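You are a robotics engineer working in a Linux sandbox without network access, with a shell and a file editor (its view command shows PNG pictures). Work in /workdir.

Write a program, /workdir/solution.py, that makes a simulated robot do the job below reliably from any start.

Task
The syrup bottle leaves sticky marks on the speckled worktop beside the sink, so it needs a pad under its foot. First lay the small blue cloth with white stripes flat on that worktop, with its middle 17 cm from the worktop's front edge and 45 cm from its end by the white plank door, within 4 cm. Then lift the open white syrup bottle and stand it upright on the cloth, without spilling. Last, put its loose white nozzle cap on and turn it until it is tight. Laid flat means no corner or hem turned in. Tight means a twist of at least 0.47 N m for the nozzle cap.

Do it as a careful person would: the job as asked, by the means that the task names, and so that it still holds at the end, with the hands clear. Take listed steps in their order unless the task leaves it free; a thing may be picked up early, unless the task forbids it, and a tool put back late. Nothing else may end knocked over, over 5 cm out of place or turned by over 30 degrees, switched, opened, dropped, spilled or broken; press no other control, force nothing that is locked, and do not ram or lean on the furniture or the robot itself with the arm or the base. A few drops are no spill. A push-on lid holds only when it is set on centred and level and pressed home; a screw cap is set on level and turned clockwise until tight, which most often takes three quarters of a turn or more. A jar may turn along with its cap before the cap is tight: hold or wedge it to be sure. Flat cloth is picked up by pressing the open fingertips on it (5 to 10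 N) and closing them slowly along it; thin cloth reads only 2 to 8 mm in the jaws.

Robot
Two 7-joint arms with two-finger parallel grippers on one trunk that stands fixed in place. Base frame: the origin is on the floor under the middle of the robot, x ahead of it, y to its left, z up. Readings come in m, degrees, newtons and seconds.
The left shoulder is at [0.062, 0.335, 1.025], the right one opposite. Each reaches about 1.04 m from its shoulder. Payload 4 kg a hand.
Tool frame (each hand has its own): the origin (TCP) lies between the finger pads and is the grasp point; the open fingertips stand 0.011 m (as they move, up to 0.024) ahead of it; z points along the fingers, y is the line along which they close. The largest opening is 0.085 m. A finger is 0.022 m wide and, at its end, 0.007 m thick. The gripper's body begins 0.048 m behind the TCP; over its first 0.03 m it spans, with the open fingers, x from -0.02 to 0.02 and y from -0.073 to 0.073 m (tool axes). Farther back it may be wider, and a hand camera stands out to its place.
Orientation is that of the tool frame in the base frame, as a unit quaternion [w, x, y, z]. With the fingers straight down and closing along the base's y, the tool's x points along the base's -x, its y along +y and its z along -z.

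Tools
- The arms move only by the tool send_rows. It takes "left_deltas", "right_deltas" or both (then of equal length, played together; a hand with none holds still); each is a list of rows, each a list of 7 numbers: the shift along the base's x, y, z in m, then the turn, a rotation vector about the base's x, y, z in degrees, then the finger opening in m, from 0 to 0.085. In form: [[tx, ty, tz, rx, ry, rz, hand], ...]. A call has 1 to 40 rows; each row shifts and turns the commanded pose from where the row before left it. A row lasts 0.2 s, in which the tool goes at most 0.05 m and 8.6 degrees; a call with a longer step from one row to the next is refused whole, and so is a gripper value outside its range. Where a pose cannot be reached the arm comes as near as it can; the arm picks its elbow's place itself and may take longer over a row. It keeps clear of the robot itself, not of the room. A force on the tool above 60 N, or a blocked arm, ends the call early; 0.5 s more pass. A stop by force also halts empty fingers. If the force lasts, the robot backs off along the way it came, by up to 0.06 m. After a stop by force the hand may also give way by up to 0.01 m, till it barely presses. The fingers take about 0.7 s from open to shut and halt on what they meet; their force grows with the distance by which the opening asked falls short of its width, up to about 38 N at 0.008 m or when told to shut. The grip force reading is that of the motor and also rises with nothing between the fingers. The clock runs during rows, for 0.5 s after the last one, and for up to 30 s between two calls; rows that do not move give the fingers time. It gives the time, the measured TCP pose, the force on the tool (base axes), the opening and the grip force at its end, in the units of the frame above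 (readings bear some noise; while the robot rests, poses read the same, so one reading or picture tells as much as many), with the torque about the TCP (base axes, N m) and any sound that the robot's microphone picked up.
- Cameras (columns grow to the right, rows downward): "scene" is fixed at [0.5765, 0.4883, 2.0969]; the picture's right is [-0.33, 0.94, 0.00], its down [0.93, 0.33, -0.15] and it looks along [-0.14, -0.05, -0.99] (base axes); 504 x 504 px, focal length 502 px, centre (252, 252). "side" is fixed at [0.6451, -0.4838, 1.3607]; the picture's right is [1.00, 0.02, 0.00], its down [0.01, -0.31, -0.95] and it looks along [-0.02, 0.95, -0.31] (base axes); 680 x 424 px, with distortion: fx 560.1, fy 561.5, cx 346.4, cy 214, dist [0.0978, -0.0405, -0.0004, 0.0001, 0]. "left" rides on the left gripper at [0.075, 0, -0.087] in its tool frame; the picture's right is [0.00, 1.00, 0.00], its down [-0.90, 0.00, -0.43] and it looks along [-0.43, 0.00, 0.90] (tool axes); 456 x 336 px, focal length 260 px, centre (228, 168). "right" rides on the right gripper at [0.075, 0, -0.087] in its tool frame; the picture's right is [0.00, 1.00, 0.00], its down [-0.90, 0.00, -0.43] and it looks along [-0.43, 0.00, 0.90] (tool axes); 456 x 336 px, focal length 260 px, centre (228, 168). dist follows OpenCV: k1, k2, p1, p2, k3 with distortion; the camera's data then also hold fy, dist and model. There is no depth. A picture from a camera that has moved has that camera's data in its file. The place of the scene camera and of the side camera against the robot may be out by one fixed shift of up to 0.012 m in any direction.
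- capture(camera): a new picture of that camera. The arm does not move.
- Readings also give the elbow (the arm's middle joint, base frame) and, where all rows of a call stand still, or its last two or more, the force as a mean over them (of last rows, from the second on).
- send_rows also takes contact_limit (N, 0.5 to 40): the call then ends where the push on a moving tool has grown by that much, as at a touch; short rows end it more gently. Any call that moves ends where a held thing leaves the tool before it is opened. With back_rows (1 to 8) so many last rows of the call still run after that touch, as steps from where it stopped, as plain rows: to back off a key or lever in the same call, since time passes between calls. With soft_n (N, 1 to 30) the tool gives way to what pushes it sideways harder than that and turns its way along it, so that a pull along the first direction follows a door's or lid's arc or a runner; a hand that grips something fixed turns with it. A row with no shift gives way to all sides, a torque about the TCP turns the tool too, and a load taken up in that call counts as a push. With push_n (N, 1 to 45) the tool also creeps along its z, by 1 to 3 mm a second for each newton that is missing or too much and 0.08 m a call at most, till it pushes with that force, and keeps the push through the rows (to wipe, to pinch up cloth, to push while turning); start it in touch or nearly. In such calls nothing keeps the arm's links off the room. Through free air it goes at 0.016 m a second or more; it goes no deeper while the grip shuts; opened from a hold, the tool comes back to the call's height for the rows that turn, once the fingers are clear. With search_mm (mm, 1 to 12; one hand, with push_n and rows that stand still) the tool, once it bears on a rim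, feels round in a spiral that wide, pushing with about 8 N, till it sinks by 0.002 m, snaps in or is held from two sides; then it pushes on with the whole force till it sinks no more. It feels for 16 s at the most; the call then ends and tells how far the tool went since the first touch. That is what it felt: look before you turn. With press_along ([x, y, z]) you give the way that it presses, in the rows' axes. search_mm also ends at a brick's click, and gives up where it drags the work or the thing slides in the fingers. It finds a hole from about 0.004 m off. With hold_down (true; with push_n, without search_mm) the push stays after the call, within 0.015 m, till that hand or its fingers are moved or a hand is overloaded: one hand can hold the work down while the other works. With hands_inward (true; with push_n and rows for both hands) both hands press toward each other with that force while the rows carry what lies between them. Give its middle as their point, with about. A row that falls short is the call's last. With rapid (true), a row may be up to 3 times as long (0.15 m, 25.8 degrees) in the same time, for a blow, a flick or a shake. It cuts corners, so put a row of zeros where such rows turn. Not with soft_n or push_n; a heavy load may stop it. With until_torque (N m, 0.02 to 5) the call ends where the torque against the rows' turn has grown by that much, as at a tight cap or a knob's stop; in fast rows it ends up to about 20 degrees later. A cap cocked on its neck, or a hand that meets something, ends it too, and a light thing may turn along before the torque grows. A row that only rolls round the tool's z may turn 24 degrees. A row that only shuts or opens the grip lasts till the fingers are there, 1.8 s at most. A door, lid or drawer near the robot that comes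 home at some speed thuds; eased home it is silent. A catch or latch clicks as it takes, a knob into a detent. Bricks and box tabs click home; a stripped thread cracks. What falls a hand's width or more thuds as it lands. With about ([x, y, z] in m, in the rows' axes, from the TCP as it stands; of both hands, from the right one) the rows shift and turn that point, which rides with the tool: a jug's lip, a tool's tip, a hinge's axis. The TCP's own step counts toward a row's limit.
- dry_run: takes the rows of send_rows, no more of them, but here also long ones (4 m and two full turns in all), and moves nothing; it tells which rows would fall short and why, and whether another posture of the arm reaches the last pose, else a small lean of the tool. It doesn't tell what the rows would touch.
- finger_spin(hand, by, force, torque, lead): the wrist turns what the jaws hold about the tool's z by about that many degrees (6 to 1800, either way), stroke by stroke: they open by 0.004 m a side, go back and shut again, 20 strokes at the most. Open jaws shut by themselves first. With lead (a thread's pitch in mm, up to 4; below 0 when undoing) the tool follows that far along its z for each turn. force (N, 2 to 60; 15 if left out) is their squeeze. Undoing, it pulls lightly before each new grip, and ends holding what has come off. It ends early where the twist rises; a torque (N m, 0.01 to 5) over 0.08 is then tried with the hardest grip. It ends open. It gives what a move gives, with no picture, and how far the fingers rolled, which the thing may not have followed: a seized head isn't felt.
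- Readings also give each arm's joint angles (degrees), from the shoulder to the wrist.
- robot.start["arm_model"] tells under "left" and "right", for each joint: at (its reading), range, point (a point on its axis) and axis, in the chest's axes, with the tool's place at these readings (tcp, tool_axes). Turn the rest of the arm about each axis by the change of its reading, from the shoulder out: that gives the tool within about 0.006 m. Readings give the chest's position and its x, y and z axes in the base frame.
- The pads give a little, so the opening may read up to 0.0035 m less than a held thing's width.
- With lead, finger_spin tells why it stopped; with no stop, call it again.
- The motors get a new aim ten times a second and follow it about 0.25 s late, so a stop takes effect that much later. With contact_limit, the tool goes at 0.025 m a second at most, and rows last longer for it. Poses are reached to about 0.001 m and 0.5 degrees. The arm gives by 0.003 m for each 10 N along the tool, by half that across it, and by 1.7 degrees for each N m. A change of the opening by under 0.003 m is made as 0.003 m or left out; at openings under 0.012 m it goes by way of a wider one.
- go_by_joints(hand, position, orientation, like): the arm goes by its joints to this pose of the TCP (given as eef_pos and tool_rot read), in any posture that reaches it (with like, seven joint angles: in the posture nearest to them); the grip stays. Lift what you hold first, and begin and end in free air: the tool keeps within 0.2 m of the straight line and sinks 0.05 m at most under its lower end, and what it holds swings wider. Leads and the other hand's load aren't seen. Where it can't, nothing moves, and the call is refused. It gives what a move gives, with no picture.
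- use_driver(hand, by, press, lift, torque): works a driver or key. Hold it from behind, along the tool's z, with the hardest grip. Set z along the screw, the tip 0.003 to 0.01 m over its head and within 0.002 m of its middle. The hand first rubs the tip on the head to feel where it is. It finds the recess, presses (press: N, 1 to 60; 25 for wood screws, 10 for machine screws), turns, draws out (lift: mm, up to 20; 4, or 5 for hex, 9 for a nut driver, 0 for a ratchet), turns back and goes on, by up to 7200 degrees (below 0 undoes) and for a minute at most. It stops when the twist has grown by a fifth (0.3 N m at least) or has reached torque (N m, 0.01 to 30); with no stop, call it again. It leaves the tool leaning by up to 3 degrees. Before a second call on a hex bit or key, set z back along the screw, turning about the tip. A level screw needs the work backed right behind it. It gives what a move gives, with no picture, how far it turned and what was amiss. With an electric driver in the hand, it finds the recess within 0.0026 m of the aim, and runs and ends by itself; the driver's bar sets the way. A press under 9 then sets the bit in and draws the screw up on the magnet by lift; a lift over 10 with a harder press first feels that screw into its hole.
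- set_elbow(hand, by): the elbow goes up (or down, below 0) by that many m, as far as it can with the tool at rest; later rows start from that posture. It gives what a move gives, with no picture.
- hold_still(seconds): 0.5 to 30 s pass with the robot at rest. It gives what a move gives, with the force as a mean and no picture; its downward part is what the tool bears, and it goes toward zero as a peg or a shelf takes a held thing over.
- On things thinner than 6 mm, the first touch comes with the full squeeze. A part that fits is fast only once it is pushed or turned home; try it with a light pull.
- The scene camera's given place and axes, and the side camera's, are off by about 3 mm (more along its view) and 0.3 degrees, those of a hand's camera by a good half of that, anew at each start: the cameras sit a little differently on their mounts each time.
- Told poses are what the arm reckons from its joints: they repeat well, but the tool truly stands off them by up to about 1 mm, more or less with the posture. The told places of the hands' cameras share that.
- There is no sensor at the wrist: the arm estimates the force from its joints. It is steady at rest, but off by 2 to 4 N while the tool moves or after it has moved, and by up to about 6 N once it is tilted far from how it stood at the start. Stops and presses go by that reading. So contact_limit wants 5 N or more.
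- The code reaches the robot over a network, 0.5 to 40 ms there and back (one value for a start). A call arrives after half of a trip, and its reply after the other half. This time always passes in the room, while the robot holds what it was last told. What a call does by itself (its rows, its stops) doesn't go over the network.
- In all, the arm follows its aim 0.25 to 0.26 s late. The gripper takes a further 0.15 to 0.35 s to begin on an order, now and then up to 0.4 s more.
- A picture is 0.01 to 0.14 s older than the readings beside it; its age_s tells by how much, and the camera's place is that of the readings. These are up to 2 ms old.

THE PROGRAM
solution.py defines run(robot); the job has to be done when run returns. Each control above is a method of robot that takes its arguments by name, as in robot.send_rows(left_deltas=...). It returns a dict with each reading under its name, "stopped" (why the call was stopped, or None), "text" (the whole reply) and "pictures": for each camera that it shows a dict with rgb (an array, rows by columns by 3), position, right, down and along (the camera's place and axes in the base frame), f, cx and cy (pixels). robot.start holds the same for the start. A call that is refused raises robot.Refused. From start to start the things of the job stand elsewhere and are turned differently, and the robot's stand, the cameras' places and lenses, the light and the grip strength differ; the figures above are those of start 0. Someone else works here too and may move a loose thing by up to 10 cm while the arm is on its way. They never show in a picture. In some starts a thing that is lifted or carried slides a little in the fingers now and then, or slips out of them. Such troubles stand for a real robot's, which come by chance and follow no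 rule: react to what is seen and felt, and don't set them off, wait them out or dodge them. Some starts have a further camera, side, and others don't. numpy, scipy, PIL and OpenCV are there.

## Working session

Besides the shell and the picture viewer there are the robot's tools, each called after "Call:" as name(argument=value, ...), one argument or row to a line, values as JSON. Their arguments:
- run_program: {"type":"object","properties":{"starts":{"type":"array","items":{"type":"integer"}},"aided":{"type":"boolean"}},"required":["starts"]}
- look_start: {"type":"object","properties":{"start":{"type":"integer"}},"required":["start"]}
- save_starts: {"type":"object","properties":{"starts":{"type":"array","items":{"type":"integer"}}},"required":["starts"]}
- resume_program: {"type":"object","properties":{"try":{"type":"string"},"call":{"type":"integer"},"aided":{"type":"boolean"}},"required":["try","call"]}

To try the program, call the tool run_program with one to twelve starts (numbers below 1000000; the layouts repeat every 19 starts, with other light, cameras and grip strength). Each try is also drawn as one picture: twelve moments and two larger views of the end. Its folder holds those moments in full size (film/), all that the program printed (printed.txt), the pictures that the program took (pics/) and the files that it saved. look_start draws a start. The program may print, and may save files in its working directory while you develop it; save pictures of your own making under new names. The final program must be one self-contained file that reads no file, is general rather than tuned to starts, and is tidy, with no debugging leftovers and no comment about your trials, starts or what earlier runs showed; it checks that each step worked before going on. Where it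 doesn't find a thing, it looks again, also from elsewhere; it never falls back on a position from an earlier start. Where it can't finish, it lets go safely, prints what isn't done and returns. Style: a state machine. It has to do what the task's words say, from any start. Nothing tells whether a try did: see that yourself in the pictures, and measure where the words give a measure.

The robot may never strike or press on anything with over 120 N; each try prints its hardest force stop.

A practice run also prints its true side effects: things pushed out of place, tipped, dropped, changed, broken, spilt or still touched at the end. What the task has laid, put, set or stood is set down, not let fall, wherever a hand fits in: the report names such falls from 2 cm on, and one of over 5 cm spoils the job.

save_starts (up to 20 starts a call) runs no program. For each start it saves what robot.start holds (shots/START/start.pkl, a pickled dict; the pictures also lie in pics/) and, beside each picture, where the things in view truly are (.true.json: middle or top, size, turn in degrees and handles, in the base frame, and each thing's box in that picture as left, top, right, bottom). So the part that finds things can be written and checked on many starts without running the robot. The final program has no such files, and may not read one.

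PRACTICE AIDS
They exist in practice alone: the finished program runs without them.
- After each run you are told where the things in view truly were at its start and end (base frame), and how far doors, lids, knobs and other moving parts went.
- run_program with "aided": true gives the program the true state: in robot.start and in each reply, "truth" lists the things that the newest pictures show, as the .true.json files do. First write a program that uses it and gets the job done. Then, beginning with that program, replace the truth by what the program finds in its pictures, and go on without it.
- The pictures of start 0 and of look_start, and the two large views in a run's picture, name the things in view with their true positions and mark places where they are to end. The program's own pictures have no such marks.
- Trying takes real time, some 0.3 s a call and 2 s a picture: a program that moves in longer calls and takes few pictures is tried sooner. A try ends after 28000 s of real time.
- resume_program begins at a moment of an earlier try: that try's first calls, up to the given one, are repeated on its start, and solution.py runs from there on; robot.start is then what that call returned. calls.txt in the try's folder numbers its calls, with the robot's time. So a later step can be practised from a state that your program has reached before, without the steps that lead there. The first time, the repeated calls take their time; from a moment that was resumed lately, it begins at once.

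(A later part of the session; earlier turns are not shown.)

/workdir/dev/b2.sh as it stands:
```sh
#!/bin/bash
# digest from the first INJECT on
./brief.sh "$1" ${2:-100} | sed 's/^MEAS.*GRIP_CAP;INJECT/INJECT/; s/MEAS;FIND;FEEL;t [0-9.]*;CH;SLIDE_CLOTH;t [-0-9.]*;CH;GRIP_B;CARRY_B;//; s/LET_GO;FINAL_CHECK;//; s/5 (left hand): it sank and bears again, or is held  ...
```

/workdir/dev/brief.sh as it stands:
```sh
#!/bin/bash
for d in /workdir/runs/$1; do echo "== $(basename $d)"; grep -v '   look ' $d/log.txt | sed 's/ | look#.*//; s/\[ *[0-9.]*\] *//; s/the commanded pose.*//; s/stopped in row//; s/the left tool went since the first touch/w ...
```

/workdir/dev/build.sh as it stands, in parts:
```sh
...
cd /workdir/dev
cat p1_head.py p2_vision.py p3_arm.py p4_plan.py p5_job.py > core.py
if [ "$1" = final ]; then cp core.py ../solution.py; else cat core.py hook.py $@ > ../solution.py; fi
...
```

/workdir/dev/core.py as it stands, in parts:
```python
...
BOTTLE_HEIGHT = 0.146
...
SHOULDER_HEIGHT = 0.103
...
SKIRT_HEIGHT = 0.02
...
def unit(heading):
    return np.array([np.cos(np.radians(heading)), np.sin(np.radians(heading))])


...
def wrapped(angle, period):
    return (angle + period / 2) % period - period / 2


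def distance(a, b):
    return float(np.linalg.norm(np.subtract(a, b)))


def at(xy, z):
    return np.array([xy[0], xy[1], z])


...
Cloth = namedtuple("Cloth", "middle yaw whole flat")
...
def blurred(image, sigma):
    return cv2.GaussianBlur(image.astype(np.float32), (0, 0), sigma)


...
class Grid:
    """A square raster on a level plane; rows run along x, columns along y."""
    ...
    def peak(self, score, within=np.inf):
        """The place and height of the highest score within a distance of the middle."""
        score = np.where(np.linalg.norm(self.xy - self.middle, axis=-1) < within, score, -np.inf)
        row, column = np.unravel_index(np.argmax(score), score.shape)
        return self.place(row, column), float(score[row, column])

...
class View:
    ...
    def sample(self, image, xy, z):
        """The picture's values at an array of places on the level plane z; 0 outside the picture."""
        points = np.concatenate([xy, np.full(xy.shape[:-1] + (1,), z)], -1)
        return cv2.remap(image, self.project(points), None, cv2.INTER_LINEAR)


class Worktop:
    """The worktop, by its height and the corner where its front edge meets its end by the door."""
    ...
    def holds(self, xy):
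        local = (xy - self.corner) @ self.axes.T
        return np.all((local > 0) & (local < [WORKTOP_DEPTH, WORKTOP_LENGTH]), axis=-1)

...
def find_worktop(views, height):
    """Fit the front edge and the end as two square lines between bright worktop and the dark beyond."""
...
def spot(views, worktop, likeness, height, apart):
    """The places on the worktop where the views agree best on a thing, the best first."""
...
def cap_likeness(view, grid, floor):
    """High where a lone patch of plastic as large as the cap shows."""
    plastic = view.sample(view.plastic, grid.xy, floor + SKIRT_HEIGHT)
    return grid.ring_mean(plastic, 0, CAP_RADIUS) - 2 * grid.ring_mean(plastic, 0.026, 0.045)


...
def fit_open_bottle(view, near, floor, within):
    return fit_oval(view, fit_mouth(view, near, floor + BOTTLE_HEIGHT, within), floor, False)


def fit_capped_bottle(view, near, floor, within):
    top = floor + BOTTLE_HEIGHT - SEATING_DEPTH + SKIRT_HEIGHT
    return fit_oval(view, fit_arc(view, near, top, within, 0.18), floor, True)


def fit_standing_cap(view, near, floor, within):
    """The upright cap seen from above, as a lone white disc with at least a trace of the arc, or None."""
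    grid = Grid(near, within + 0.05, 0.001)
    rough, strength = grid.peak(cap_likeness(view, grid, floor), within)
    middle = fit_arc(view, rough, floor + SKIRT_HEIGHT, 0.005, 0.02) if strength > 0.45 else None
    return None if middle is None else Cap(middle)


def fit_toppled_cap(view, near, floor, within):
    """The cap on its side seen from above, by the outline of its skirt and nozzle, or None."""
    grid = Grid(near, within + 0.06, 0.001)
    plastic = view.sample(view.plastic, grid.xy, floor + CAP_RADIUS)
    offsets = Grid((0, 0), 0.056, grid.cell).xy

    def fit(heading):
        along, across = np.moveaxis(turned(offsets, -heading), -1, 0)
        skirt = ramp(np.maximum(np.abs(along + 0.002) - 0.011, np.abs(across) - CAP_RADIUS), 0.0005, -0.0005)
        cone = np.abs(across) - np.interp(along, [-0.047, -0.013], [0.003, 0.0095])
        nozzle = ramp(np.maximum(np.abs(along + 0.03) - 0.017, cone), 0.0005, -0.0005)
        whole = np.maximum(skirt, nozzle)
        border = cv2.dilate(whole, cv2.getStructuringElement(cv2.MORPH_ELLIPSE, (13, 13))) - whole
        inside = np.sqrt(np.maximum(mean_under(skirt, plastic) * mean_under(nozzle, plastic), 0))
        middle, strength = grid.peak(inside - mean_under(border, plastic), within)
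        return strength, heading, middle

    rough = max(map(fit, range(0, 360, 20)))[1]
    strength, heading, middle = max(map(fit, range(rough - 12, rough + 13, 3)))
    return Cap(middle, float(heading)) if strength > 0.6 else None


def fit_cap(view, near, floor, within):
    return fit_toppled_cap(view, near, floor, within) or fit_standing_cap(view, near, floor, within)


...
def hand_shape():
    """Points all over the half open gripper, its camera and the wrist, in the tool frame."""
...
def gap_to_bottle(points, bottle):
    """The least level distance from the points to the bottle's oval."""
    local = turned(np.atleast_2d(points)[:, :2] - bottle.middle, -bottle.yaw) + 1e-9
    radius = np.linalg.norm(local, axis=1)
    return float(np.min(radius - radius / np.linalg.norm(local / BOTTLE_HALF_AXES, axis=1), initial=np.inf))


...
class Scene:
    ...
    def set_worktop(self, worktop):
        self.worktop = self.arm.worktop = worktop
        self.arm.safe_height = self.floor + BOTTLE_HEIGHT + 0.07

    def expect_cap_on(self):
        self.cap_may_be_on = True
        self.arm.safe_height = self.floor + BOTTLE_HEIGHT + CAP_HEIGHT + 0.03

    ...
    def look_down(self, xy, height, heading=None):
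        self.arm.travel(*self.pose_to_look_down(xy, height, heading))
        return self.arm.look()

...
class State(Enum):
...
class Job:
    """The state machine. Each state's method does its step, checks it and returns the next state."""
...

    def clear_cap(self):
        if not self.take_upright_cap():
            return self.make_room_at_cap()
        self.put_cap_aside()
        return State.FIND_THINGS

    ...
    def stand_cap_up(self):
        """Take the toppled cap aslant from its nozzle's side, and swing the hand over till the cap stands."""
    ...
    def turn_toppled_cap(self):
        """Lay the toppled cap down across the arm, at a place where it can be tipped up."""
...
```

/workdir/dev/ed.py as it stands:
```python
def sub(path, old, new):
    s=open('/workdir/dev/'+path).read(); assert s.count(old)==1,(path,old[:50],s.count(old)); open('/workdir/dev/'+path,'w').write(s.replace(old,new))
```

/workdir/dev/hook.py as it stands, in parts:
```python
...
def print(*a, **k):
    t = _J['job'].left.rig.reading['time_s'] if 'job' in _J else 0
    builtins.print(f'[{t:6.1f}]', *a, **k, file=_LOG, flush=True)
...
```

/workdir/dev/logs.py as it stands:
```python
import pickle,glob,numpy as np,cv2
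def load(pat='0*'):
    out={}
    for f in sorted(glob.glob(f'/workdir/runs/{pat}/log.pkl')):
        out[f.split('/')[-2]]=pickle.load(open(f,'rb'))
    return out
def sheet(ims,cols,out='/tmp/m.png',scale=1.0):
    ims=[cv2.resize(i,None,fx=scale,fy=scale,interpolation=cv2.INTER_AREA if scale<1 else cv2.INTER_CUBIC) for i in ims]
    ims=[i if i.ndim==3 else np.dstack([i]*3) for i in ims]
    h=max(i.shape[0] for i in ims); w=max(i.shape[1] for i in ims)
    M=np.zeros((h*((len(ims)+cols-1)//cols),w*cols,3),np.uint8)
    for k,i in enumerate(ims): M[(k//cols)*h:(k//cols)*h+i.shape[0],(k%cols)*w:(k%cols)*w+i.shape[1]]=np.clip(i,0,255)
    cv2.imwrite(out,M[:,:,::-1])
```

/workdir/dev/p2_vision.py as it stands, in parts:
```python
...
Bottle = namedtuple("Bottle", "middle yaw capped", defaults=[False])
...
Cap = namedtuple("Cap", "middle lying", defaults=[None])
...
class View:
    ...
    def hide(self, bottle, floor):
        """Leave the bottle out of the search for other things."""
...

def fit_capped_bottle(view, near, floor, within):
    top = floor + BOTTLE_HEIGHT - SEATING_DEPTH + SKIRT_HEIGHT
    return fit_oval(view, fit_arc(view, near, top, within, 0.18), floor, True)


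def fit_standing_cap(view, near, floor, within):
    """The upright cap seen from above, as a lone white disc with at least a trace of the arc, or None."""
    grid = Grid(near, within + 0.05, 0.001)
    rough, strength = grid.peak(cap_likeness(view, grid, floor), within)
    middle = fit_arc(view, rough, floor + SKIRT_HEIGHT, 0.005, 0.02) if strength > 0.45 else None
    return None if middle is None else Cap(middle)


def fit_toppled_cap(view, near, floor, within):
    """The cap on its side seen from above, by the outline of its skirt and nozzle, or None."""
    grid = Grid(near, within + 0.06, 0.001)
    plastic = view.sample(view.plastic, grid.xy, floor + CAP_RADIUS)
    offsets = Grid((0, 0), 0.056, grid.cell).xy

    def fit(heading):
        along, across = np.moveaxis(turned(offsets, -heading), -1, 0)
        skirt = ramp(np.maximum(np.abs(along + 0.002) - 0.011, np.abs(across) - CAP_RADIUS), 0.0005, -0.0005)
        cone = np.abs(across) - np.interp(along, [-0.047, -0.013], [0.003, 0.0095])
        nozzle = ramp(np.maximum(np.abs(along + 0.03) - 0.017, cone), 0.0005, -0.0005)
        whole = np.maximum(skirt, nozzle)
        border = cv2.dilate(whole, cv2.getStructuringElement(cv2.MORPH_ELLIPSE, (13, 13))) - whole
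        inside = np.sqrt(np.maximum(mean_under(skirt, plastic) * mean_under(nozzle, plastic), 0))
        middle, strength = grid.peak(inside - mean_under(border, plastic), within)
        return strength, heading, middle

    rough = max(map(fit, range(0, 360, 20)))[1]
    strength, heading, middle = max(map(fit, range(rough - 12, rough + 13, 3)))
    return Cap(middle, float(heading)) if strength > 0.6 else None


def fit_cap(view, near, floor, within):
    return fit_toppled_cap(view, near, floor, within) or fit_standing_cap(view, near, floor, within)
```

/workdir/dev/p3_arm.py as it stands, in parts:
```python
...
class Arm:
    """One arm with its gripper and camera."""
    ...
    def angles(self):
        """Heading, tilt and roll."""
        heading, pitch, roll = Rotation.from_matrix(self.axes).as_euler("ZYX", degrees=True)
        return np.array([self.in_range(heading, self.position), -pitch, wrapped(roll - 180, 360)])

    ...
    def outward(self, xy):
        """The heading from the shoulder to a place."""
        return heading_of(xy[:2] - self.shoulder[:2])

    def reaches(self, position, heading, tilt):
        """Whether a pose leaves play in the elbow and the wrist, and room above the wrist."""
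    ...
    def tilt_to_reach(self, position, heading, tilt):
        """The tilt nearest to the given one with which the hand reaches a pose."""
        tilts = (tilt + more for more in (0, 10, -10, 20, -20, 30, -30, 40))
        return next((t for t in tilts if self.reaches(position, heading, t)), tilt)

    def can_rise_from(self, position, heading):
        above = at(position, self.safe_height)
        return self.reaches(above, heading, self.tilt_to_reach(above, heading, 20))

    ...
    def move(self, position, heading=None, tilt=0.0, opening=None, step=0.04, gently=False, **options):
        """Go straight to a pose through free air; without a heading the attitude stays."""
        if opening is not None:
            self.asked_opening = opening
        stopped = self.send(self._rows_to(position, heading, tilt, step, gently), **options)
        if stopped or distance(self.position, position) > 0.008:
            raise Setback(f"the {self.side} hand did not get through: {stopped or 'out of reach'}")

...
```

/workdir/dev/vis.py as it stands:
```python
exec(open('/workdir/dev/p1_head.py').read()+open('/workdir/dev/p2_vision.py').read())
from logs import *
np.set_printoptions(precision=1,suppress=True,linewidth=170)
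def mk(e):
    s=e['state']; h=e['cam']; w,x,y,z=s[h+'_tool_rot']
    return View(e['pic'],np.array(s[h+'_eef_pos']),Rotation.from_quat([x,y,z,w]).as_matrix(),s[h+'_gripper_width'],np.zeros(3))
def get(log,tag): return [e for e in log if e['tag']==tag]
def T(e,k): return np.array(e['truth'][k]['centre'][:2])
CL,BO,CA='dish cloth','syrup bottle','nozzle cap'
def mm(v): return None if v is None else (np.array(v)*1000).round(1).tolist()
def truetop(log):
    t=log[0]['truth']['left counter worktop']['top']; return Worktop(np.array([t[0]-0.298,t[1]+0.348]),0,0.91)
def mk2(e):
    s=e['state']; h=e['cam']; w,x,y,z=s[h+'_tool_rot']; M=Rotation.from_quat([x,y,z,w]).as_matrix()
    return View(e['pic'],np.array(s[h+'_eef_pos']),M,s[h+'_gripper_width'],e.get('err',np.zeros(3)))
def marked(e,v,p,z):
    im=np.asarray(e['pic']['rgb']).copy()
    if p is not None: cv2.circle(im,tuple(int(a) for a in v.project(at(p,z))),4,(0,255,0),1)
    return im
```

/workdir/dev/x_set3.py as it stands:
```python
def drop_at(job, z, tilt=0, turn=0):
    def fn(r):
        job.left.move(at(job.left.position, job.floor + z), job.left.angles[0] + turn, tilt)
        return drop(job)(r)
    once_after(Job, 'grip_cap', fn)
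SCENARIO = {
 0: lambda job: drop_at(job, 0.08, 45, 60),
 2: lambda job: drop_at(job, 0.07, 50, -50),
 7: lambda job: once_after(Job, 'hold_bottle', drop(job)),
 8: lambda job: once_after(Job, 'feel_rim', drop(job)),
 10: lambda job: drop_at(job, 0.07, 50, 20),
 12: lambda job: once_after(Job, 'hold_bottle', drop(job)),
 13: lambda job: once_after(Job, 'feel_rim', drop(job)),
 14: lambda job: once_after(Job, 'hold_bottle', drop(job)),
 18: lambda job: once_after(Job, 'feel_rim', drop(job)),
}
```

```bash
cd /workdir/dev && ./b2.sh '036*' 100 1000; grep -c headroom /workdir/runs/036*/log.txt; grep -h "leant\|blocked" /workdir/runs/036*/log.txt | head
```

```text
== 036_start38
INJECT after grip_cap;GRIP_CAP: injected slip;RECOVER;FIND;Giving up: the cap is not to be seen;Not done: tightening the cap;
== 036_start45
t 0.0;CHECK_B;GRIP_CAP;HOLD_B;INJECT after hold_bottle; [heard: thud];HOLD_B: injected slip;RECOVER;FIND;CH;STAND;TURN;t 14.9;FIND;CH;STAND;t -2.2;FIND;CH;CHECK_B;GRIP_CAP;HOLD_B;FEEL_RIM;t 12.9;SET_CAP_ON;t -13.0;TIGHTEN; [333.0, 5, rose];twist 0.69 in 2;The job is done.;
== 036_start46
t 6.9;CHECK_B;GRIP_CAP;HOLD_B;FEEL_RIM;t 4.8;INJECT after feel_rim; [heard: thud];FEEL_RIM: injected slip;RECOVER; [ 4 (left hand): the held thing left the tool; ;FIND;CH;STAND;TURN;!headroom -0.006;TURN: the left wrist would meet the shelf or the cupboard;RECOVER;FIND;CH;STAND;TURN;!headroom -0.006;TURN: the left wrist would meet the shelf or the cupboard;RECOVER;FIND;CH;STAND;TURN;!headroom -0.006;TURN: the left wrist would meet the shelf or the cupboard;RECOVER;FIND;CH;STAND;TURN;!headroom -0.007;TURN: the left wrist would meet the shelf or the cupboard;RECOVER;FIND;CH;STAND;TURN;!headroom -0.006;TURN: the left wrist would meet the shelf or the cupboard;RECOVER;FIND;CH;STAND;TURN;!headroom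 -0.006;TURN: the left wrist would meet the shelf or the cupboard;RECOVER;FIND;CH;STAND;TURN;!headroom -0.007;TURN: the left wrist would meet the shelf or the cupboard;RECOVER;FIND;CH;STAND;TURN;!headroom -0.006;TURN: the left wrist would meet the shelf or the cupboard;RECOVER;FIND;CH;STAND;TURN;!h
== 036_start50
t -0.7;CHECK_B;GRIP_CAP;HOLD_B;INJECT after hold_bottle; [heard: thud];HOLD_B: injected slip;RECOVER;FIND;CH;STAND;TURN;t 0.2;FIND;CH;STAND;TURN;t 0.0;FIND;CH;STAND;t -2.5;FIND;CH;CHECK_B;GRIP_CAP;HOLD_B;FEEL_RIM;t 12.6;SET_CAP_ON;t -0.3; TIGHTEN; [348.0, 5, rose];twist 0.78 in 2;The job is done.;
== 036_start51
t 0.1;CHECK_B;GRIP_CAP;HOLD_B;FEEL_RIM;t 13.7;INJECT after feel_rim;FEEL_RIM: injected slip;RECOVER;FIND;CH;CHECK_B;GRIP_CAP;CLEAR_B;GRIP_B;CARRY_B;t -1.5;FIND;CH;CLEAR_CAP;t -0.8;FIND;CH;GRIP_B;CARRY_B;t 0.2;CHECK_B;GRIP_CAP;HOLD_B;FEEL_RIM;t 11.8;SET_CAP_ON;t -0.2; TIGHTEN; [322.0, 4, rose];twist 0.67 in 4;The job is done.;
== 036_start52
t -0.8;CHECK_B;GRIP_CAP;HOLD_B;INJECT after hold_bottle; [heard: thud];HOLD_B: injected slip;RECOVER;FIND;CH;STAND;TURN;t 13.2;FIND;CH;STAND;t -2.2;FIND;CH;CHECK_B;GRIP_CAP;HOLD_B;FEEL_RIM;t 10.8;SET_CAP_ON;t -13.3;TIGHTEN; [333.0, 5, rose];twist 0.67 in 4;The job is done.;
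== 036_start56
t -0.8;CHECK_B;GRIP_CAP;HOLD_B;FEEL_RIM;t 13.4;INJECT after feel_rim;FEEL_RIM: injected slip;RECOVER;t 18.0;FIND;CH;STAND;TURN;t 0.2;FIND;CH;STAND;t -2.4;FIND;CH;CHECK_B;GRIP_CAP;HOLD_B;FEEL_RIM;t 8.0;SET_CAP_ON;t -13.0;TIGHTEN; [322.0, 4, rose];twist 0.7 in 2;The job is done.;
== 036_start8
t 0.1;CHECK_B;GRIP_CAP;HOLD_B;FEEL_RIM;t 13.5;INJECT after feel_rim;FEEL_RIM: injected slip;RECOVER;t 15.9;FIND;CH;STAND;TURN;t 0.3;FIND;CH;STAND;t -2.8;FIND;CH;CHECK_B;GRIP_CAP;HOLD_B;FEEL_RIM;t 12.3;SET_CAP_ON;t -12.7;TIGHTEN; [339.0, 5, rose];twist 0.82 in 2;The job is done.;
/workdir/runs/036_start38/log.txt:0
/workdir/runs/036_start45/log.txt:0
/workdir/runs/036_start46/log.txt:14
/workdir/runs/036_start50/log.txt:0
/workdir/runs/036_start51/log.txt:0
/workdir/runs/036_start52/log.txt:0
/workdir/runs/036_start56/log.txt:0
/workdir/runs/036_start8/log.txt:0
```

```bash
cd /workdir/runs; sed -n '/INJECT/,$p' 036_start38/log.txt | cut -c1-200 | head -30; echo; sed -n '/INJECT/,$p' 036_start46/log.txt | cut -c1-230 | head -18; cd ../dev; python3 -c "
from vis import *
l=load('036_start38')['036_start38']
idx=[i for i,e in enumerate(l) if e['tag']=='find_things' and i>10]; print(idx)
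ims=[]
for i in idx[1:4]:
    v=mk2(l[i]); ims+= [np.asarray(l[i]['pic']['rgb']), v.plastic*255]
sheet(ims,2)"
```

```text
[ 108.7] INJECT after grip_cap
[ 114.5] GRIP_CAP: injected slip
[ 114.5] RECOVER | look# 20 cloth [[0.549, 0.4695], 87, True, True] bottle [[0.5482, 0.4681], 62, False] cap [[0.5303, 0.3102], None] floor 0.9097 w 0.0
[ 119.9] FIND_THINGS | look# 20 cloth [[0.549, 0.4695], 87, True, True] bottle [[0.5482, 0.4681], 62, False] cap [[0.5303, 0.3102], None] floor 0.9097 w 0.0849
[ 122.3]    look 20 {'cloth': ([0.547, 0.473, 0.911], None, None), 'bottle': ([0.548, 0.468, 0.984], 61.0, 0), 'cap': ([0.472, 0.24, 0.923], 136.0, 109)}
[ 124.5]    look 21 {'cloth': ([0.547, 0.473, 0.911], None, None), 'bottle': ([0.548, 0.468, 0.984], 61.0, 0), 'cap': ([0.472, 0.24, 0.923], 136.0, 109)}
[ 129.6]    look 22 {'cloth': ([0.547, 0.473, 0.911], None, None), 'bottle': ([0.548, 0.468, 0.984], 61.0, 0), 'cap': ([0.472, 0.24, 0.923], 136.0, 109)}
[ 133.5]    look 23 {'cloth': ([0.547, 0.473, 0.911], None, None), 'bottle': ([0.548, 0.468, 0.984], 61.0, 0), 'cap': ([0.472, 0.24, 0.923], 136.0, 109)}
[ 135.0]    look 24 {'cloth': ([0.547, 0.473, 0.911], None, None), 'bottle': ([0.548, 0.468, 0.984], 61.0, 0), 'cap': ([0.472, 0.24, 0.923], 136.0, 109)}
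[ 137.4]    look 25 {'cloth': ([0.547, 0.473, 0.911], None, None), 'bottle': ([0.548, 0.468, 0.984], 61.0, 0), 'cap': ([0.472, 0.24, 0.923], 136.0, 109)}
[ 141.1]    look 26 {'cloth': ([0.547, 0.473, 0.911], None, None), 'bottle': ([0.548, 0.468, 0.984], 61.0, 0), 'cap': ([0.472, 0.24, 0.923], 136.0, 109)}
[ 145.9]    look 27 {'cloth': ([0.547, 0.473, 0.911], None, None), 'bottle': ([0.548, 0.468, 0.984], 61.0, 0), 'cap': ([0.472, 0.24, 0.923], 136.0, 109)}
[ 149.0]    look 28 {'cloth': ([0.547, 0.473, 0.911], None, None), 'bottle': ([0.548, 0.468, 0.984], 61.0, 0), 'cap': ([0.472, 0.24, 0.923], 136.0, 109)}
[ 151.9]    look 29 {'cloth': ([0.547, 0.473, 0.911], None, None), 'bottle': ([0.548, 0.468, 0.984], 61.0, 0), 'cap': ([0.472, 0.24, 0.923], 136.0, 109)}
[ 155.1]    look 30 {'cloth': ([0.547, 0.473, 0.911], None, None), 'bottle': ([0.548, 0.468, 0.984], 61.0, 0), 'cap': ([0.472, 0.24, 0.923], 136.0, 109)}
[ 157.4]    look 31 {'cloth': ([0.547, 0.473, 0.911], None, None), 'bottle': ([0.548, 0.468, 0.984], 61.0, 0), 'cap': ([0.472, 0.24, 0.923], 136.0, 109)}
[ 162.6]    look 32 {'cloth': ([0.547, 0.473, 0.911], None, None), 'bottle': ([0.548, 0.468, 0.984], 61.0, 0), 'cap': ([0.472, 0.24, 0.923], 136.0, 109)}
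[ 165.9]    look 33 {'cloth': ([0.547, 0.473, 0.911], None, None), 'bottle': ([0.548, 0.468, 0.984], 61.0, 0), 'cap': ([0.472, 0.24, 0.923], 136.0, 109)}
[ 165.9] Giving up: the cap is not to be seen
[ 169.3] Not done: tightening the cap

[ 132.7] INJECT after feel_rim
[ 133.8]    ! send_rows ['heard: thud']
[ 135.5] FEEL_RIM: injected slip
[ 135.5] RECOVER | look# 24 cloth [[0.4951, 0.421], 88, True, True] bottle [[0.493, 0.4218], 56, False] cap [[0.4808, 0.2607], None] floor 0.9099 w 0.0268
[ 137.6]    ! send_rows ['stopped in row 4 (left hand): the held thing left the tool; the commanded pose is now the measured one']
[ 152.5] FIND_THINGS | look# 24 cloth [[0.4951, 0.421], 88, True, True] bottle [[0.493, 0.4218], 56, False] cap [[0.4808, 0.2607], None] floor 0.9099 w 0.0848
[ 153.8]    look 24 {'cloth': ([0.495, 0.421, 0.911], None, None), 'bottle': ([0.495, 0.423, 0.984], 54.0, 0), 'cap': ([0.657, 0.486, 0.923], -158.0, 109)}
[ 156.2]    look 25 {'cloth': ([0.495, 0.421, 0.911], None, None), 'bottle': ([0.495, 0.423, 0.984], 54.0, 0), 'cap': ([0.657, 0.486, 0.923], -158.0, 109)}
[ 161.5]    look 26 {'cloth': ([0.495, 0.421, 0.911], None, None), 'bottle': ([0.495, 0.423, 0.984], 54.0, 0), 'cap': ([0.657, 0.486, 0.923], -158.0, 109)}
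[ 165.2]    look 27 {'cloth': ([0.495, 0.421, 0.911], None, None), 'bottle': ([0.495, 0.423, 0.984], 54.0, 0), 'cap': ([0.657, 0.486, 0.923], -158.0, 109)}
[ 166.6]    look 28 {'cloth': ([0.495, 0.421, 0.911], None, None), 'bottle': ([0.495, 0.423, 0.984], 54.0, 0), 'cap': ([0.657, 0.486, 0.923], -158.0, 109)}
[ 169.7]    look 29 {'cloth': ([0.495, 0.421, 0.911], None, None), 'bottle': ([0.495, 0.423, 0.984], 54.0, 0), 'cap': ([0.657, 0.486, 0.923], -158.0, 109)}
[ 169.7] CHOOSE_STEP | look# 30 cloth [[0.4951, 0.421], 88, True, True] bottle [[0.4942, 0.4238], 55, False] cap [[0.665, 0.466], 294] floor 0.9099 w 0.0848
[ 172.7]    look 30 {'cloth': ([0.495, 0.421, 0.911], None, None), 'bottle': ([0.495, 0.423, 0.984], 54.0, 0), 'cap': ([0.657, 0.486, 0.923], -158.0, 109)}
[ 172.7] STAND_CAP_UP | look# 31 cloth [[0.4947, 0.4209], 87, True, True] bottle [[0.4942, 0.4238], 55, False] cap [[0.665, 0.466], 294] floor 0.9099 w 0.0848
[ 172.7] TURN_TOPPLED_CAP | look# 31 cloth [[0.4947, 0.4209], 87, True, True] bottle [[0.4942, 0.4238], 55, False] cap [[0.665, 0.466], 294] floor 0.9099 w 0.0848
[ 172.7]    !headroom -0.006
[ 172.7] TURN_TOPPLED_CAP: the left wrist would meet the shelf or the cupboard
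[20, 21, 22, 23, 24, 25, 26, 27, 28, 29, 30, 31, 32, 33]
```

View /tmp/m.png

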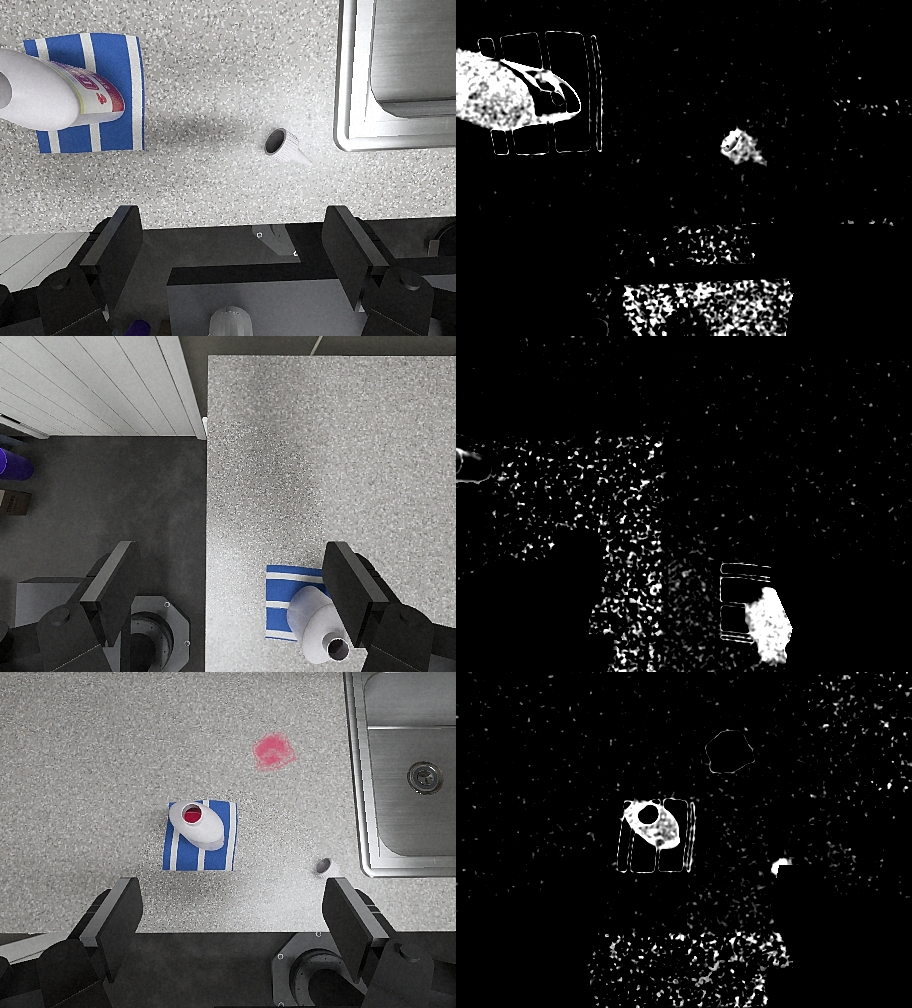

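```bash
cd /workdir/dev && cat > t25.py <<'EOF'
from vis import *
import sys
src = open('p2_vision.py').read()
a, b = src.index('def fit_toppled_cap'), src.index('def fit_cap')
exec(src[a:b].replace('fit_toppled_cap', 'toppled_score').replace('return Cap(middle, float(heading)) if strength > 0.6 else None', 'return strength, heading, middle'))
rows = []
for pat in ('03[3-6]*',):
  for name, l in load(pat).items():
    for i, e in enumerate(l):
        if e['tag'] not in ('find_things', 'grip_cap', 'clear_cap') or CA not in e['truth']: continue
        v = mk2(e); c = e['truth'][CA]; p = np.array(c['centre'])
        if p[2] > 0.95 or not 0.28 < v.origin[2] - 0.91 < 0.33: continue
        off = distance(v.origin[:2], p[:2]); b = e['truth'][BO]
        v.hide(Bottle(np.array(b['centre'][:2]), b['yaw']), 0.91)
        s, h, m = toppled_score(v, v.origin[:2], 0.91, 0.11)
        st = fit_standing_cap(v, v.origin[:2], 0.91, 0.11)
        rows.append((name, i, c.get('tilt') or 0, off, s, distance(m, p[:2]), st is not None))
pickle.dump(rows, open('/tmp/rows.pkl', 'wb'))
for what, f in (('toppled near', lambda r: r[2] > 60 and r[3] < 0.045), ('toppled off', lambda r: r[2] > 60 and 0.045 <= r[3] < 0.11), ('standing near', lambda r: r[2] < 30 and r[3] < 0.03), ('standing off', lambda r: r[2] < 30 and 0.03 <= r[3] < 0.11), ('absent', lambda r: r[3] > 0.16)):
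    R = [r for r in rows if f(r)]
    print(what, len(R), np.round(sorted(r[4] for r in R), 2).tolist()[:14], '...', np.round(sorted(r[4] for r in R), 2).tolist()[-8:], 'standing fits', sum(r[6] for r in R))
print([(r[1], round(r[3], 3), round(r[4], 2), round(r[5], 3), r[6]) for r in rows if r[0] == '036_start38'])
EOF
python3 t25.py
```

```text
Traceback (most recent call last):
  File "/workdir/dev/t25.py", line 15, in <module>
    s, h, m = toppled_score(v, v.origin[:2], 0.91, 0.11)
              ^^^^^^^^^^^^^
NameError: name 'toppled_score' is not defined
```

```bash
cd /workdir/dev && sed -i "s/src.index('def fit_cap')/src.index('def fit_cap(')/" t25.py && python3 t25.py
```

```text
toppled near 81 [0.49, 0.53, 0.71, 0.71, 0.71, 0.71, 0.71, 0.72, 0.72, 0.74, 0.74, 0.74, 0.74, 0.75] ... [0.81, 0.81, 0.81, 0.81, 0.82, 0.82, 0.82, 0.82] standing fits 41
toppled off 10 [0.44, 0.54, 0.59, 0.63, 0.68, 0.7, 0.74, 0.75, 0.76, 0.77] ... [0.59, 0.63, 0.68, 0.7, 0.74, 0.75, 0.76, 0.77] standing fits 5
standing near 147 [0.1, 0.32, 0.32, 0.37, 0.38, 0.39, 0.39, 0.39, 0.39, 0.4, 0.4, 0.4, 0.4, 0.41] ... [0.48, 0.48, 0.48, 0.49, 0.49, 0.49, 0.49, 0.5] standing fits 146
standing off 1 [0.49] ... [0.49] standing fits 1
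absent 102 [0.0, 0.0, 0.01, 0.01, 0.01, 0.01, 0.02, 0.03, 0.04, 0.04, 0.04, 0.04, 0.05, 0.05] ... [0.2, 0.21, 0.21, 0.21, 0.21, 0.24, 0.24, 0.25] standing fits 0
[(3, 0.331, 0.03, 0.292, False), (4, 0.003, 0.32, 0.011, True), (16, 0.0, 0.32, 0.007, True), (20, 0.243, 0.06, 0.195, False), (21, 0.095, 0.44, 0.025, True), (25, 0.021, 0.53, 0.024, False), (26, 0.26, 0.1, 0.249, False), (27, 0.242, 0.09, 0.178, False), (31, 0.021, 0.49, 0.024, False), (32, 0.264, 0.08, 0.268, False), (33, 0.242, 0.06, 0.196, False)]
```

```bash
cd /workdir/dev && cat > t26.py <<'EOF'
from vis import *
import glob, os
seen = {}
for f in sorted(glob.glob('/workdir/runs/*/log.pkl'))[::-1]:
    n = int(f.split('start')[1].split('/')[0])
    if n in seen: continue
    try: l = pickle.load(open(f, 'rb'))
    except Exception: continue
    if not l or not isinstance(l[0], dict) or 'tag' not in l[0]: continue
    for i, e in enumerate(l[:8]):
        if e.get('cam') != 'left' or e['tag'] not in ('find_things', 'assess'): continue
        v = mk2(e)
        if abs(v.origin[2] - 0.91 - 0.31) > 0.004: continue
        g = Grid(v.origin, 0.08, 0.001); m, s = g.peak(cap_likeness(v, g, 0.91), 0.03)
        if s < 0.1: continue
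        rgb = np.asarray(e['pic']['rgb'], np.float32); c = np.log(blurred(rgb, 1.0) + 8); t = c[..., 0] + c[..., 2] - 2 * c[..., 1]
        T_ = v.sample(t, g.xy, 0.93); G = v.sample(rgb[..., 1], g.xy, 0.93); r = np.linalg.norm(g.xy - m, axis=-1)
        bg = (r > 0.03) & (r < 0.06)
        seen[n] = (s, np.median(T_[r < 0.008]) - np.median(T_[bg]), T_[bg].std(), np.median(G[r < 0.008]), np.median(G[bg]))
        break
print(len(seen))
for n, x in sorted(seen.items(), key=lambda kv: kv[1][0])[:14]: print(n, np.round(x, 3).tolist())
print('...')
for n, x in sorted(seen.items(), key=lambda kv: kv[1][0])[-5:]: print(n, np.round(x, 3).tolist())
A = np.array(list(seen.values())); print(np.round(np.percentile(A, [0, 10, 50, 90, 100], axis=0), 3).tolist())
EOF
python3 t26.py
```

```text
68
102 [0.206, 0.036, 0.157, 134.436, 143.82]
27 [0.253, 0.031, 0.061, 87.688, 101.432]
12 [0.272, 0.046, 0.053, 96.93, 97.223]
109 [0.315, 0.044, 0.044, 99.658, 116.877]
101 [0.353, 0.045, 0.083, 166.062, 134.027]
45 [0.36, 0.045, 0.081, 143.121, 122.754]
110 [0.366, 0.041, 0.048, 137.987, 141.564]
100 [0.377, 0.048, 0.061, 130.938, 121.471]
111 [0.403, 0.039, 0.055, 101.595, 136.039]
20 [0.409, 0.045, 0.077, 151.438, 138.821]
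123 [0.422, 0.047, 0.065, 151.797, 118.425]
106 [0.445, 0.046, 0.045, 123.723, 120.09]
103 [0.449, 0.047, 0.046, 132.859, 139.221]
56 [0.472, 0.046, 0.045, 160.851, 128.697]
...
13 [0.859, 0.051, 0.007, 145.328, 124.432]
0 [0.874, 0.048, 0.007, 159.031, 139.822]
37 [0.878, 0.051, 0.008, 161.133, 137.654]
200 [0.88, 0.05, 0.006, 155.531, 140.564]
16 [0.898, 0.044, 0.007, 153.363, 131.48]
[[0.206, 0.031, 0.004, 87.688, 89.062], [0.374, 0.04, 0.005, 121.281, 114.433], [0.725, 0.046, 0.008, 151.617, 135.934], [0.843, 0.05, 0.063, 177.0, 153.491], [0.898, 0.052, 0.157, 203.247, 182.391]]
```

```bash
cd /workdir/dev && python3 - <<'EOF'
from ed import sub
sub('t26.py', "        if abs(v.origin[2] - 0.91 - 0.31) > 0.004: continue\n", "        if i + 1 < len(l) and l[i + 1]['tag'] == e['tag']: continue\n")
sub('t26.py', "np.median(G[bg]))", "np.median(G[bg]), np.median((c[...,2]-c[...,0])[150:190,210:250]))")
EOF
python3 t26.py
```

```text
69
38 [0.551, 0.036, 0.008, 203.247, 182.391, -0.004]
123 [0.639, 0.046, 0.01, 138.079, 131.52, -0.027]
108 [0.653, 0.045, 0.004, 161.977, 146.967, -0.0]
209 [0.654, 0.042, 0.004, 168.991, 153.219, 0.015]
210 [0.682, 0.042, 0.006, 171.4, 161.282, -0.024]
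211 [0.686, 0.04, 0.01, 165.68, 147.496, -0.058]
114 [0.693, 0.046, 0.006, 162.305, 141.357, 0.027]
1 [0.697, 0.04, 0.006, 145.318, 129.66, 0.02]
51 [0.703, 0.034, 0.006, 168.169, 153.0, 0.018]
122 [0.714, 0.039, 0.004, 163.449, 144.207, -0.02]
112 [0.715, 0.047, 0.011, 129.257, 112.868, -0.017]
26 [0.716, 0.048, 0.011, 146.174, 126.688, -0.158]
203 [0.716, 0.042, 0.005, 153.719, 142.754, 0.004]
207 [0.722, 0.05, 0.01, 159.426, 139.219, -0.021]
...
103 [0.861, 0.052, 0.009, 143.443, 129.502, 0.066]
0 [0.874, 0.048, 0.007, 159.031, 139.822, -0.063]
37 [0.878, 0.051, 0.008, 161.133, 137.654, -0.018]
200 [0.88, 0.05, 0.006, 155.531, 140.564, -0.027]
16 [0.898, 0.044, 0.007, 153.363, 131.48, 0.067]
[[0.551, 0.034, 0.004, 124.401, 101.365, -0.183], [0.696, 0.042, 0.005, 135.527, 115.333, -0.101], [0.794, 0.047, 0.007, 155.531, 137.654, -0.022], [0.846, 0.052, 0.01, 177.225, 155.166, 0.051], [0.898, 0.056, 0.011, 203.247, 182.391, 0.14]]
```

```bash
cd /workdir/dev && cat >> t26.py <<'EOF'
for lo, hi in ((120,140),(140,150),(150,160),(160,170),(170,180),(180,210)):
    k = (A[:,3] >= lo) & (A[:,3] < hi); print(lo, hi, k.sum(), A[k,1].mean().round(4), A[k,1].min().round(4), A[k,2].mean().round(4))
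EOF
python3 t26.py | tail -6
cat > t27.py <<'EOF'
from vis import *
import glob
from multiprocessing import Pool
src = open('p2_vision.py').read()
a, b = src.index('def fit_toppled_cap'), src.index('def fit_cap(')
import re
exec(re.sub(r'return Cap\(middle, float\(heading\)\).*', 'return strength, heading, middle', src[a:b].replace('fit_toppled_cap', 'toppled_score')))
def one(f):
    rows = []; name = f.split('/')[-2]
    for i, e in enumerate(pickle.load(open(f, 'rb'))):
        if e['tag'] not in ('find_things', 'grip_cap', 'clear_cap') or CA not in e['truth']: continue
        v = mk2(e); c = e['truth'][CA]; p = np.array(c['centre'])
        if p[2] > 0.95 or not 0.28 < v.origin[2] - 0.91 < 0.33: continue
        off = distance(v.origin[:2], p[:2]); b = e['truth'][BO]
        v.hide(Bottle(np.array(b['centre'][:2]), b['yaw']), 0.91)
        s, h, m = toppled_score(v, v.origin[:2], 0.91, 0.11)
        g = Grid(v.origin, 0.16, 0.001); st = g.peak(cap_likeness(v, g, 0.91), 0.11)[1]
        rows.append((name, i, c.get('tilt') or 0, off, s, st))
    return rows
cv2.setNumThreads(1)
with Pool(6) as P: rows = sum(P.map(one, sorted(glob.glob('/workdir/runs/03[03-6]*/log.pkl') + glob.glob('/workdir/runs/029*/log.pkl'))), [])
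for what, f in (('toppled near', lambda r: r[2] > 60 and r[3] < 0.045), ('toppled off', lambda r: r[2] > 60 and 0.045 <= r[3] < 0.11), ('standing near', lambda r: r[2] < 30 and r[3] < 0.03), ('standing off', lambda r: r[2] < 30 and 0.03 <= r[3] < 0.11), ('absent', lambda r: r[3] > 0.16)):
    R = np.array([r[4:] for r in rows if f(r)]); print(what, len(R))
    for k, x in (('toppled', R[:, 0]), ('standing', R[:, 1]), ('ratio', R[:, 0] / np.maximum(R[:, 1], 0.01))): x = np.sort(x).round(2).tolist(); print('  ', k, x[:6], '...', x[-5:])
EOF
python3 t27.py
```

```text
120 140 16 0.049 0.0416 0.0082
140 150 12 0.0478 0.0404 0.0073
150 160 15 0.0464 0.0424 0.0067
160 170 12 0.0446 0.0341 0.0065
170 180 7 0.046 0.0425 0.0072
180 210 7 0.0455 0.036 0.0071
toppled near 109
   toppled [0.08, 0.49, 0.53, 0.71, 0.71, 0.71] ... [0.82, 0.82, 0.82, 0.82, 0.84]
   standing [0.01, 0.59, 0.62, 0.71, 0.76, 0.79] ... [0.92, 0.92, 0.92, 0.94, 0.94]
   ratio [0.78, 0.78, 0.79, 0.79, 0.81, 0.83] ... [0.99, 1.01, 1.01, 1.05, 8.09]
toppled off 14
   toppled [0.44, 0.54, 0.59, 0.63, 0.68, 0.68] ... [0.75, 0.75, 0.76, 0.77, 0.77]
   standing [0.62, 0.68, 0.79, 0.8, 0.8, 0.83] ... [0.93, 0.93, 0.93, 0.94, 0.94]
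   ratio [0.71, 0.74, 0.74, 0.79, 0.79, 0.8] ... [0.82, 0.82, 0.84, 0.84, 0.86]
standing near 220
   toppled [0.1, 0.11, 0.32, 0.32, 0.37, 0.38] ... [0.52, 0.53, 0.53, 0.53, 0.53]
   standing [0.09, 0.1, 0.51, 0.55, 0.65, 0.66] ... [0.88, 0.88, 0.89, 0.89, 0.9]
   ratio [0.52, 0.53, 0.53, 0.53, 0.53, 0.54] ... [0.66, 0.67, 0.68, 1.09, 1.1]
standing off 2
   toppled [0.4, 0.49] ... [0.4, 0.49]
   standing [0.77, 0.82] ... [0.77, 0.82]
   ratio [0.53, 0.59] ... [0.53, 0.59]
absent 174
   toppled [0.0, 0.0, 0.01, 0.01, 0.01, 0.01] ... [0.23, 0.24, 0.24, 0.25, 0.34]
   standing [0.0, 0.0, 0.0, 0.0, 0.0, 0.0] ... [0.18, 0.18, 0.18, 0.18, 0.24]
   ratio [0.12, 0.49, 0.55, 0.64, 0.89, 0.97] ... [10.21, 10.42, 12.37, 22.32, 22.55]
```

```bash
cd /workdir/dev && python3 - <<'EOF'
from ed import sub
sub('p2_vision.py', '0.005, 0.02) if strength > 0.45 else None', '0.005, 0.02) if strength > 0.36 else None')
sub('p2_vision.py', '''    """The cap on its side seen from above, by the outline of its skirt and nozzle, or None."""''',
 '''    """The best fit of the cap on its side seen from above, by the outline of skirt and nozzle, and its strength."""''')
sub('p2_vision.py', '''    return Cap(middle, float(heading)) if strength > 0.6 else None
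''', '''    return Cap(middle, float(heading)), strength
''')
sub('p2_vision.py', '''    return fit_toppled_cap(view, near, floor, within) or fit_standing_cap(view, near, floor, within)
''', '''    """The cap seen from above, or None. A standing cap also fits the toppled one's outline, but only weakly."""
    toppled, strength = fit_toppled_cap(view, near, floor, within)
    standing = fit_standing_cap(view, near, floor, within) if strength < 0.6 else None
    return standing or (toppled if strength > 0.4 else None)
''')
sub('p3_arm.py', '(0, 10, -10, 20, -20, 30, -30, 40))', '(0, 10, -10, 20, -20, 30, -30, 40, 50, 60))')
sub('p3_arm.py', 'return self.reaches(above, heading, self.tilt_to_reach(above, heading, 20))', 'return self.reaches(above, heading, self.tilt_to_reach(above, heading, 0))')
EOF
cat > t28.py <<'EOF'
import pickle, copy, sys
exec(open('core.py').read())
START = pickle.load(open('/workdir/shots/19/start.pkl', 'rb'))
class R:
    class Refused(Exception): pass
    def __init__(s): s.start = dict(START); s.r = dict(START); s.arm = None; s.notes = set()
    def send_rows(s, left_deltas, **k):
        p = np.array(s.r['left_eef_pos']); q = Rotation.from_quat(np.roll(s.r['left_tool_rot'], -1)); a = s.arm
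        for row in left_deltas:
            p = p + row[:3]; q = Rotation.from_rotvec(row[3:6], degrees=True) * q
            f = q.as_matrix()[:, 2]; w = p - a.hand_length * f; span = distance(w, a.shoulder)
            if span > 0.99 * (a.upper_arm + a.forearm): s.notes.add('far'); continue
            slope = np.arcsin((w - a.shoulder)[2] / span) - np.arccos((a.forearm ** 2 + span ** 2 - a.upper_arm ** 2) / (2 * a.forearm * span))
            if np.degrees(np.arccos(f @ at(np.cos(slope) * unit(a.outward(w)), np.sin(slope)))) > 117: s.notes.add('bend')
            H = p + hand_shape() @ q.as_matrix().T
            if gap_to_bottle(H[H[:, 2] < 0.91 + BOTTLE_HEIGHT], s.scene.bottle) < 0: s.notes.add('bottle')
        s.r = dict(s.r, left_eef_pos=p.tolist(), left_tool_rot=np.roll(q.as_quat(), 1).tolist(), stopped=None, left_gripper_width=max(left_deltas[-1][6], 0.034))
        s.r['left_joint angles'] = [0, 15, 0, 80, 0, 80, 0]
        return s.r
Arm.look = lambda self: None
shows_cap = lambda *a: True
Arm.feel_down = lambda self, z, b, **k: self.move(at(self.position, z))
for fx, fy in ((0.328, 0.868), (0.378, 0.818), (0.278, 0.918)):
    res = Counter(); rng = np.random.default_rng(0); bad = []
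    for _ in range(150):
        r = R(); job = Job(r); s = r.scene = job.scene; arm = r.arm = job.left
        s.set_worktop(Worktop(np.array([fx, fy]), 0, 0.91)); s.cloth = Cloth(s.goal, 0, True, True); s.bottle = Bottle(s.goal, 55)
        if rng.random() < 0.5: s.expect_cap_on()
        xy = s.goal + rng.normal(0, 0.13, 2)
        if gap_to_bottle(xy, s.bottle) < 0.02 or not s.worktop.holds(xy): continue
        cap = s.cap = Cap(xy, rng.uniform(0, 360)); out = 'ok'
        try:
            s.look_down(xy, 0.31); s.look_down(s.goal, 0.34)
            st = job.stand_cap_up()
            if st is State.TURN_TOPPLED_CAP:
                pd = job.put_cap_down; got = []
                job.put_cap_down = lambda *a: (got.append((a[1], arm.angles[0])), pd(*a))
                st = job.turn_toppled_cap()
                if st is State.FIND_THINGS:
                    h1, h0 = got[0]; flip = 180 * round(wrapped(cap.lying - h0, 360) / 180)
                    s.cap = Cap(s.cap.middle, h1 + flip); s.look_down(s.cap.middle, 0.31); s.look_down(s.goal, 0.34)
                    st = job.stand_cap_up()
            out = st.name
        except (Setback, GiveUp) as e: out = str(e)[:40]
        res[out, *sorted(r.notes)] += 1
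        if r.notes or 'wrist' in out: bad.append((xy.round(2).tolist(), round(cap.lying), out[:14], r.notes))
    print(fx, dict(res)); print('   ', bad[:6])
EOF
./build.sh x_faults.py x_set3.py && python3 t28.py
```

```text
0.328 {('FIND_THINGS',): 109, ('CLEAR_BOTTLE',): 16, ('FIND_THINGS', 'bend'): 4}
    [([0.4, 0.23], 211, 'FIND_THINGS', {'bend'}), ([0.44, 0.6], 142, 'FIND_THINGS', {'bend'}), ([0.58, 0.22], 86, 'FIND_THINGS', {'bend'}), ([0.48, 0.22], 225, 'FIND_THINGS', {'bend'})]
0.378 {('FIND_THINGS',): 101, ('FIND_THINGS', 'bend'): 5, ('CLEAR_BOTTLE',): 16, ('FIND_THINGS', 'bend', 'far'): 4, ('FIND_THINGS', 'far'): 3}
    [([0.51, 0.42], 152, 'FIND_THINGS', {'bend'}), ([0.53, 0.47], 129, 'FIND_THINGS', {'far', 'bend'}), ([0.63, 0.35], 269, 'FIND_THINGS', {'far', 'bend'}), ([0.48, 0.6], 137, 'FIND_THINGS', {'bend'}), ([0.88, 0.33], 175, 'FIND_THINGS', {'far', 'bend'}), ([0.85, 0.28], 195, 'FIND_THINGS', {'far', 'bend'})]
0.278 {('FIND_THINGS',): 106, ('TURN_TOPPLED_CAP',): 4, ('CLEAR_BOTTLE',): 16, ('the left wrist would meet the shelf or t',): 1, ('FIND_THINGS', 'bend'): 2}
    [([0.75, 0.38], 195, 'the left wrist', set()), ([0.32, 0.48], 261, 'FIND_THINGS', {'bend'}), ([0.43, 0.27], 225, 'FIND_THINGS', {'bend'})]
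```

```bash
cd /workdir/dev && cat > t29.py <<'EOF'
from vis import *
import copy
def weak(e, k):
    e = dict(e); p = dict(e['pic']); rgb = np.asarray(p['rgb'], np.float32); g = rgb.mean(-1, keepdims=True)
    p['rgb'] = np.clip(np.round(g + k * (rgb - g)), 0, 255); e['pic'] = p; return mk2(e)
for name in ('036_start38', '036_start51', '028_start211'):
    l = load(name)[name]
    for k in (1.0, 0.9, 0.8, 0.7):
        out = []
        for i, e in enumerate(l[:20]):
            v = weak(e, k); h = v.origin[2] - 0.91; t = e['tag']
            if i == 2:
                vs = [weak(x, k) for x in l[:3]]; w = find_worktop(vs, 0.91); b = spot(vs, w, bottle_likeness, SHOULDER_HEIGHT, 0.07)
                out.append(f'spotB{len(b)}'); 
                if b: out.append(f"spotC{len(spot([x.hide(Bottle(b[0], 0), 0.91) for x in vs], w, cap_likeness, SKIRT_HEIGHT, 0.04))}")
            if i < 3: continue
            if abs(h - 0.316) < 0.003 and t in ('grip_bottle', 'check_bottle', 'hold_bottle') or i == 3: out.append('B' + '+-'[fit_open_bottle(v, v.origin[:2], 0.91, 0.11) is None])
            elif abs(h - 0.31) < 0.003 and t in ('find_things', 'grip_cap'):
                c = fit_cap(v, v.origin[:2], 0.91, 0.11); out.append('C' + ('-' if c is None else '+' if c.lying is None else 'T'))
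            elif abs(h - 0.19) < 0.003 and t == 'grip_cap': out.append('c' + '+-'[fit_standing_cap(v, v.origin[:2], 0.91, 0.008) is None])
        fin = [e for e in l if e['tag'] == 'final_check']
        if fin: v = weak(fin[0], k); out.append('F' + '+-'[fit_capped_bottle(v, v.origin[:2], 0.91, 0.11) is None])
        print(name, k, ' '.join(out))
EOF
python3 t29.py
```

```text
036_start38 1.0 spotB1 spotC1 B+ C+ B+ B+ B+ B+ B+ C+ c+
036_start38 0.9 spotB1 spotC1 B+ C+ B+ B+ B+ B+ B+ C+ c+
036_start38 0.8 spotB1 spotC1 B+ C+ B+ B+ B+ B+ B+ C+ c+
036_start38 0.7 spotB1 spotC1 B+ C- B+ B+ B+ B+ B+ C- c+
036_start51 1.0 spotB1 spotC2 B+ C+ B+ B+ B+ B+ B+ C+ c+ F+
036_start51 0.9 spotB1 spotC3 B+ C+ B+ B+ B+ B+ B+ C+ c+ F+
036_start51 0.8 spotB1 spotC2 B+ C+ B+ B+ B+ B+ B+ C+ c+ F+
036_start51 0.7 spotB1 spotC1 B+ C+ B+ B+ B+ B+ B+ C+ c+ F+
028_start211 1.0 spotB2 spotC3 B+ C+ B+ B+ B+ B+ B+ C+ c+ F+
028_start211 0.9 spotB2 spotC3 B+ C+ B+ B+ B+ B+ B+ C+ c+ F+
028_start211 0.8 spotB2 spotC3 B+ C+ B+ B+ B+ B+ B+ C+ c+ F+
028_start211 0.7 spotB1 spotC1 B+ C+ B+ B+ B+ B+ B+ C+ c+ F+
```

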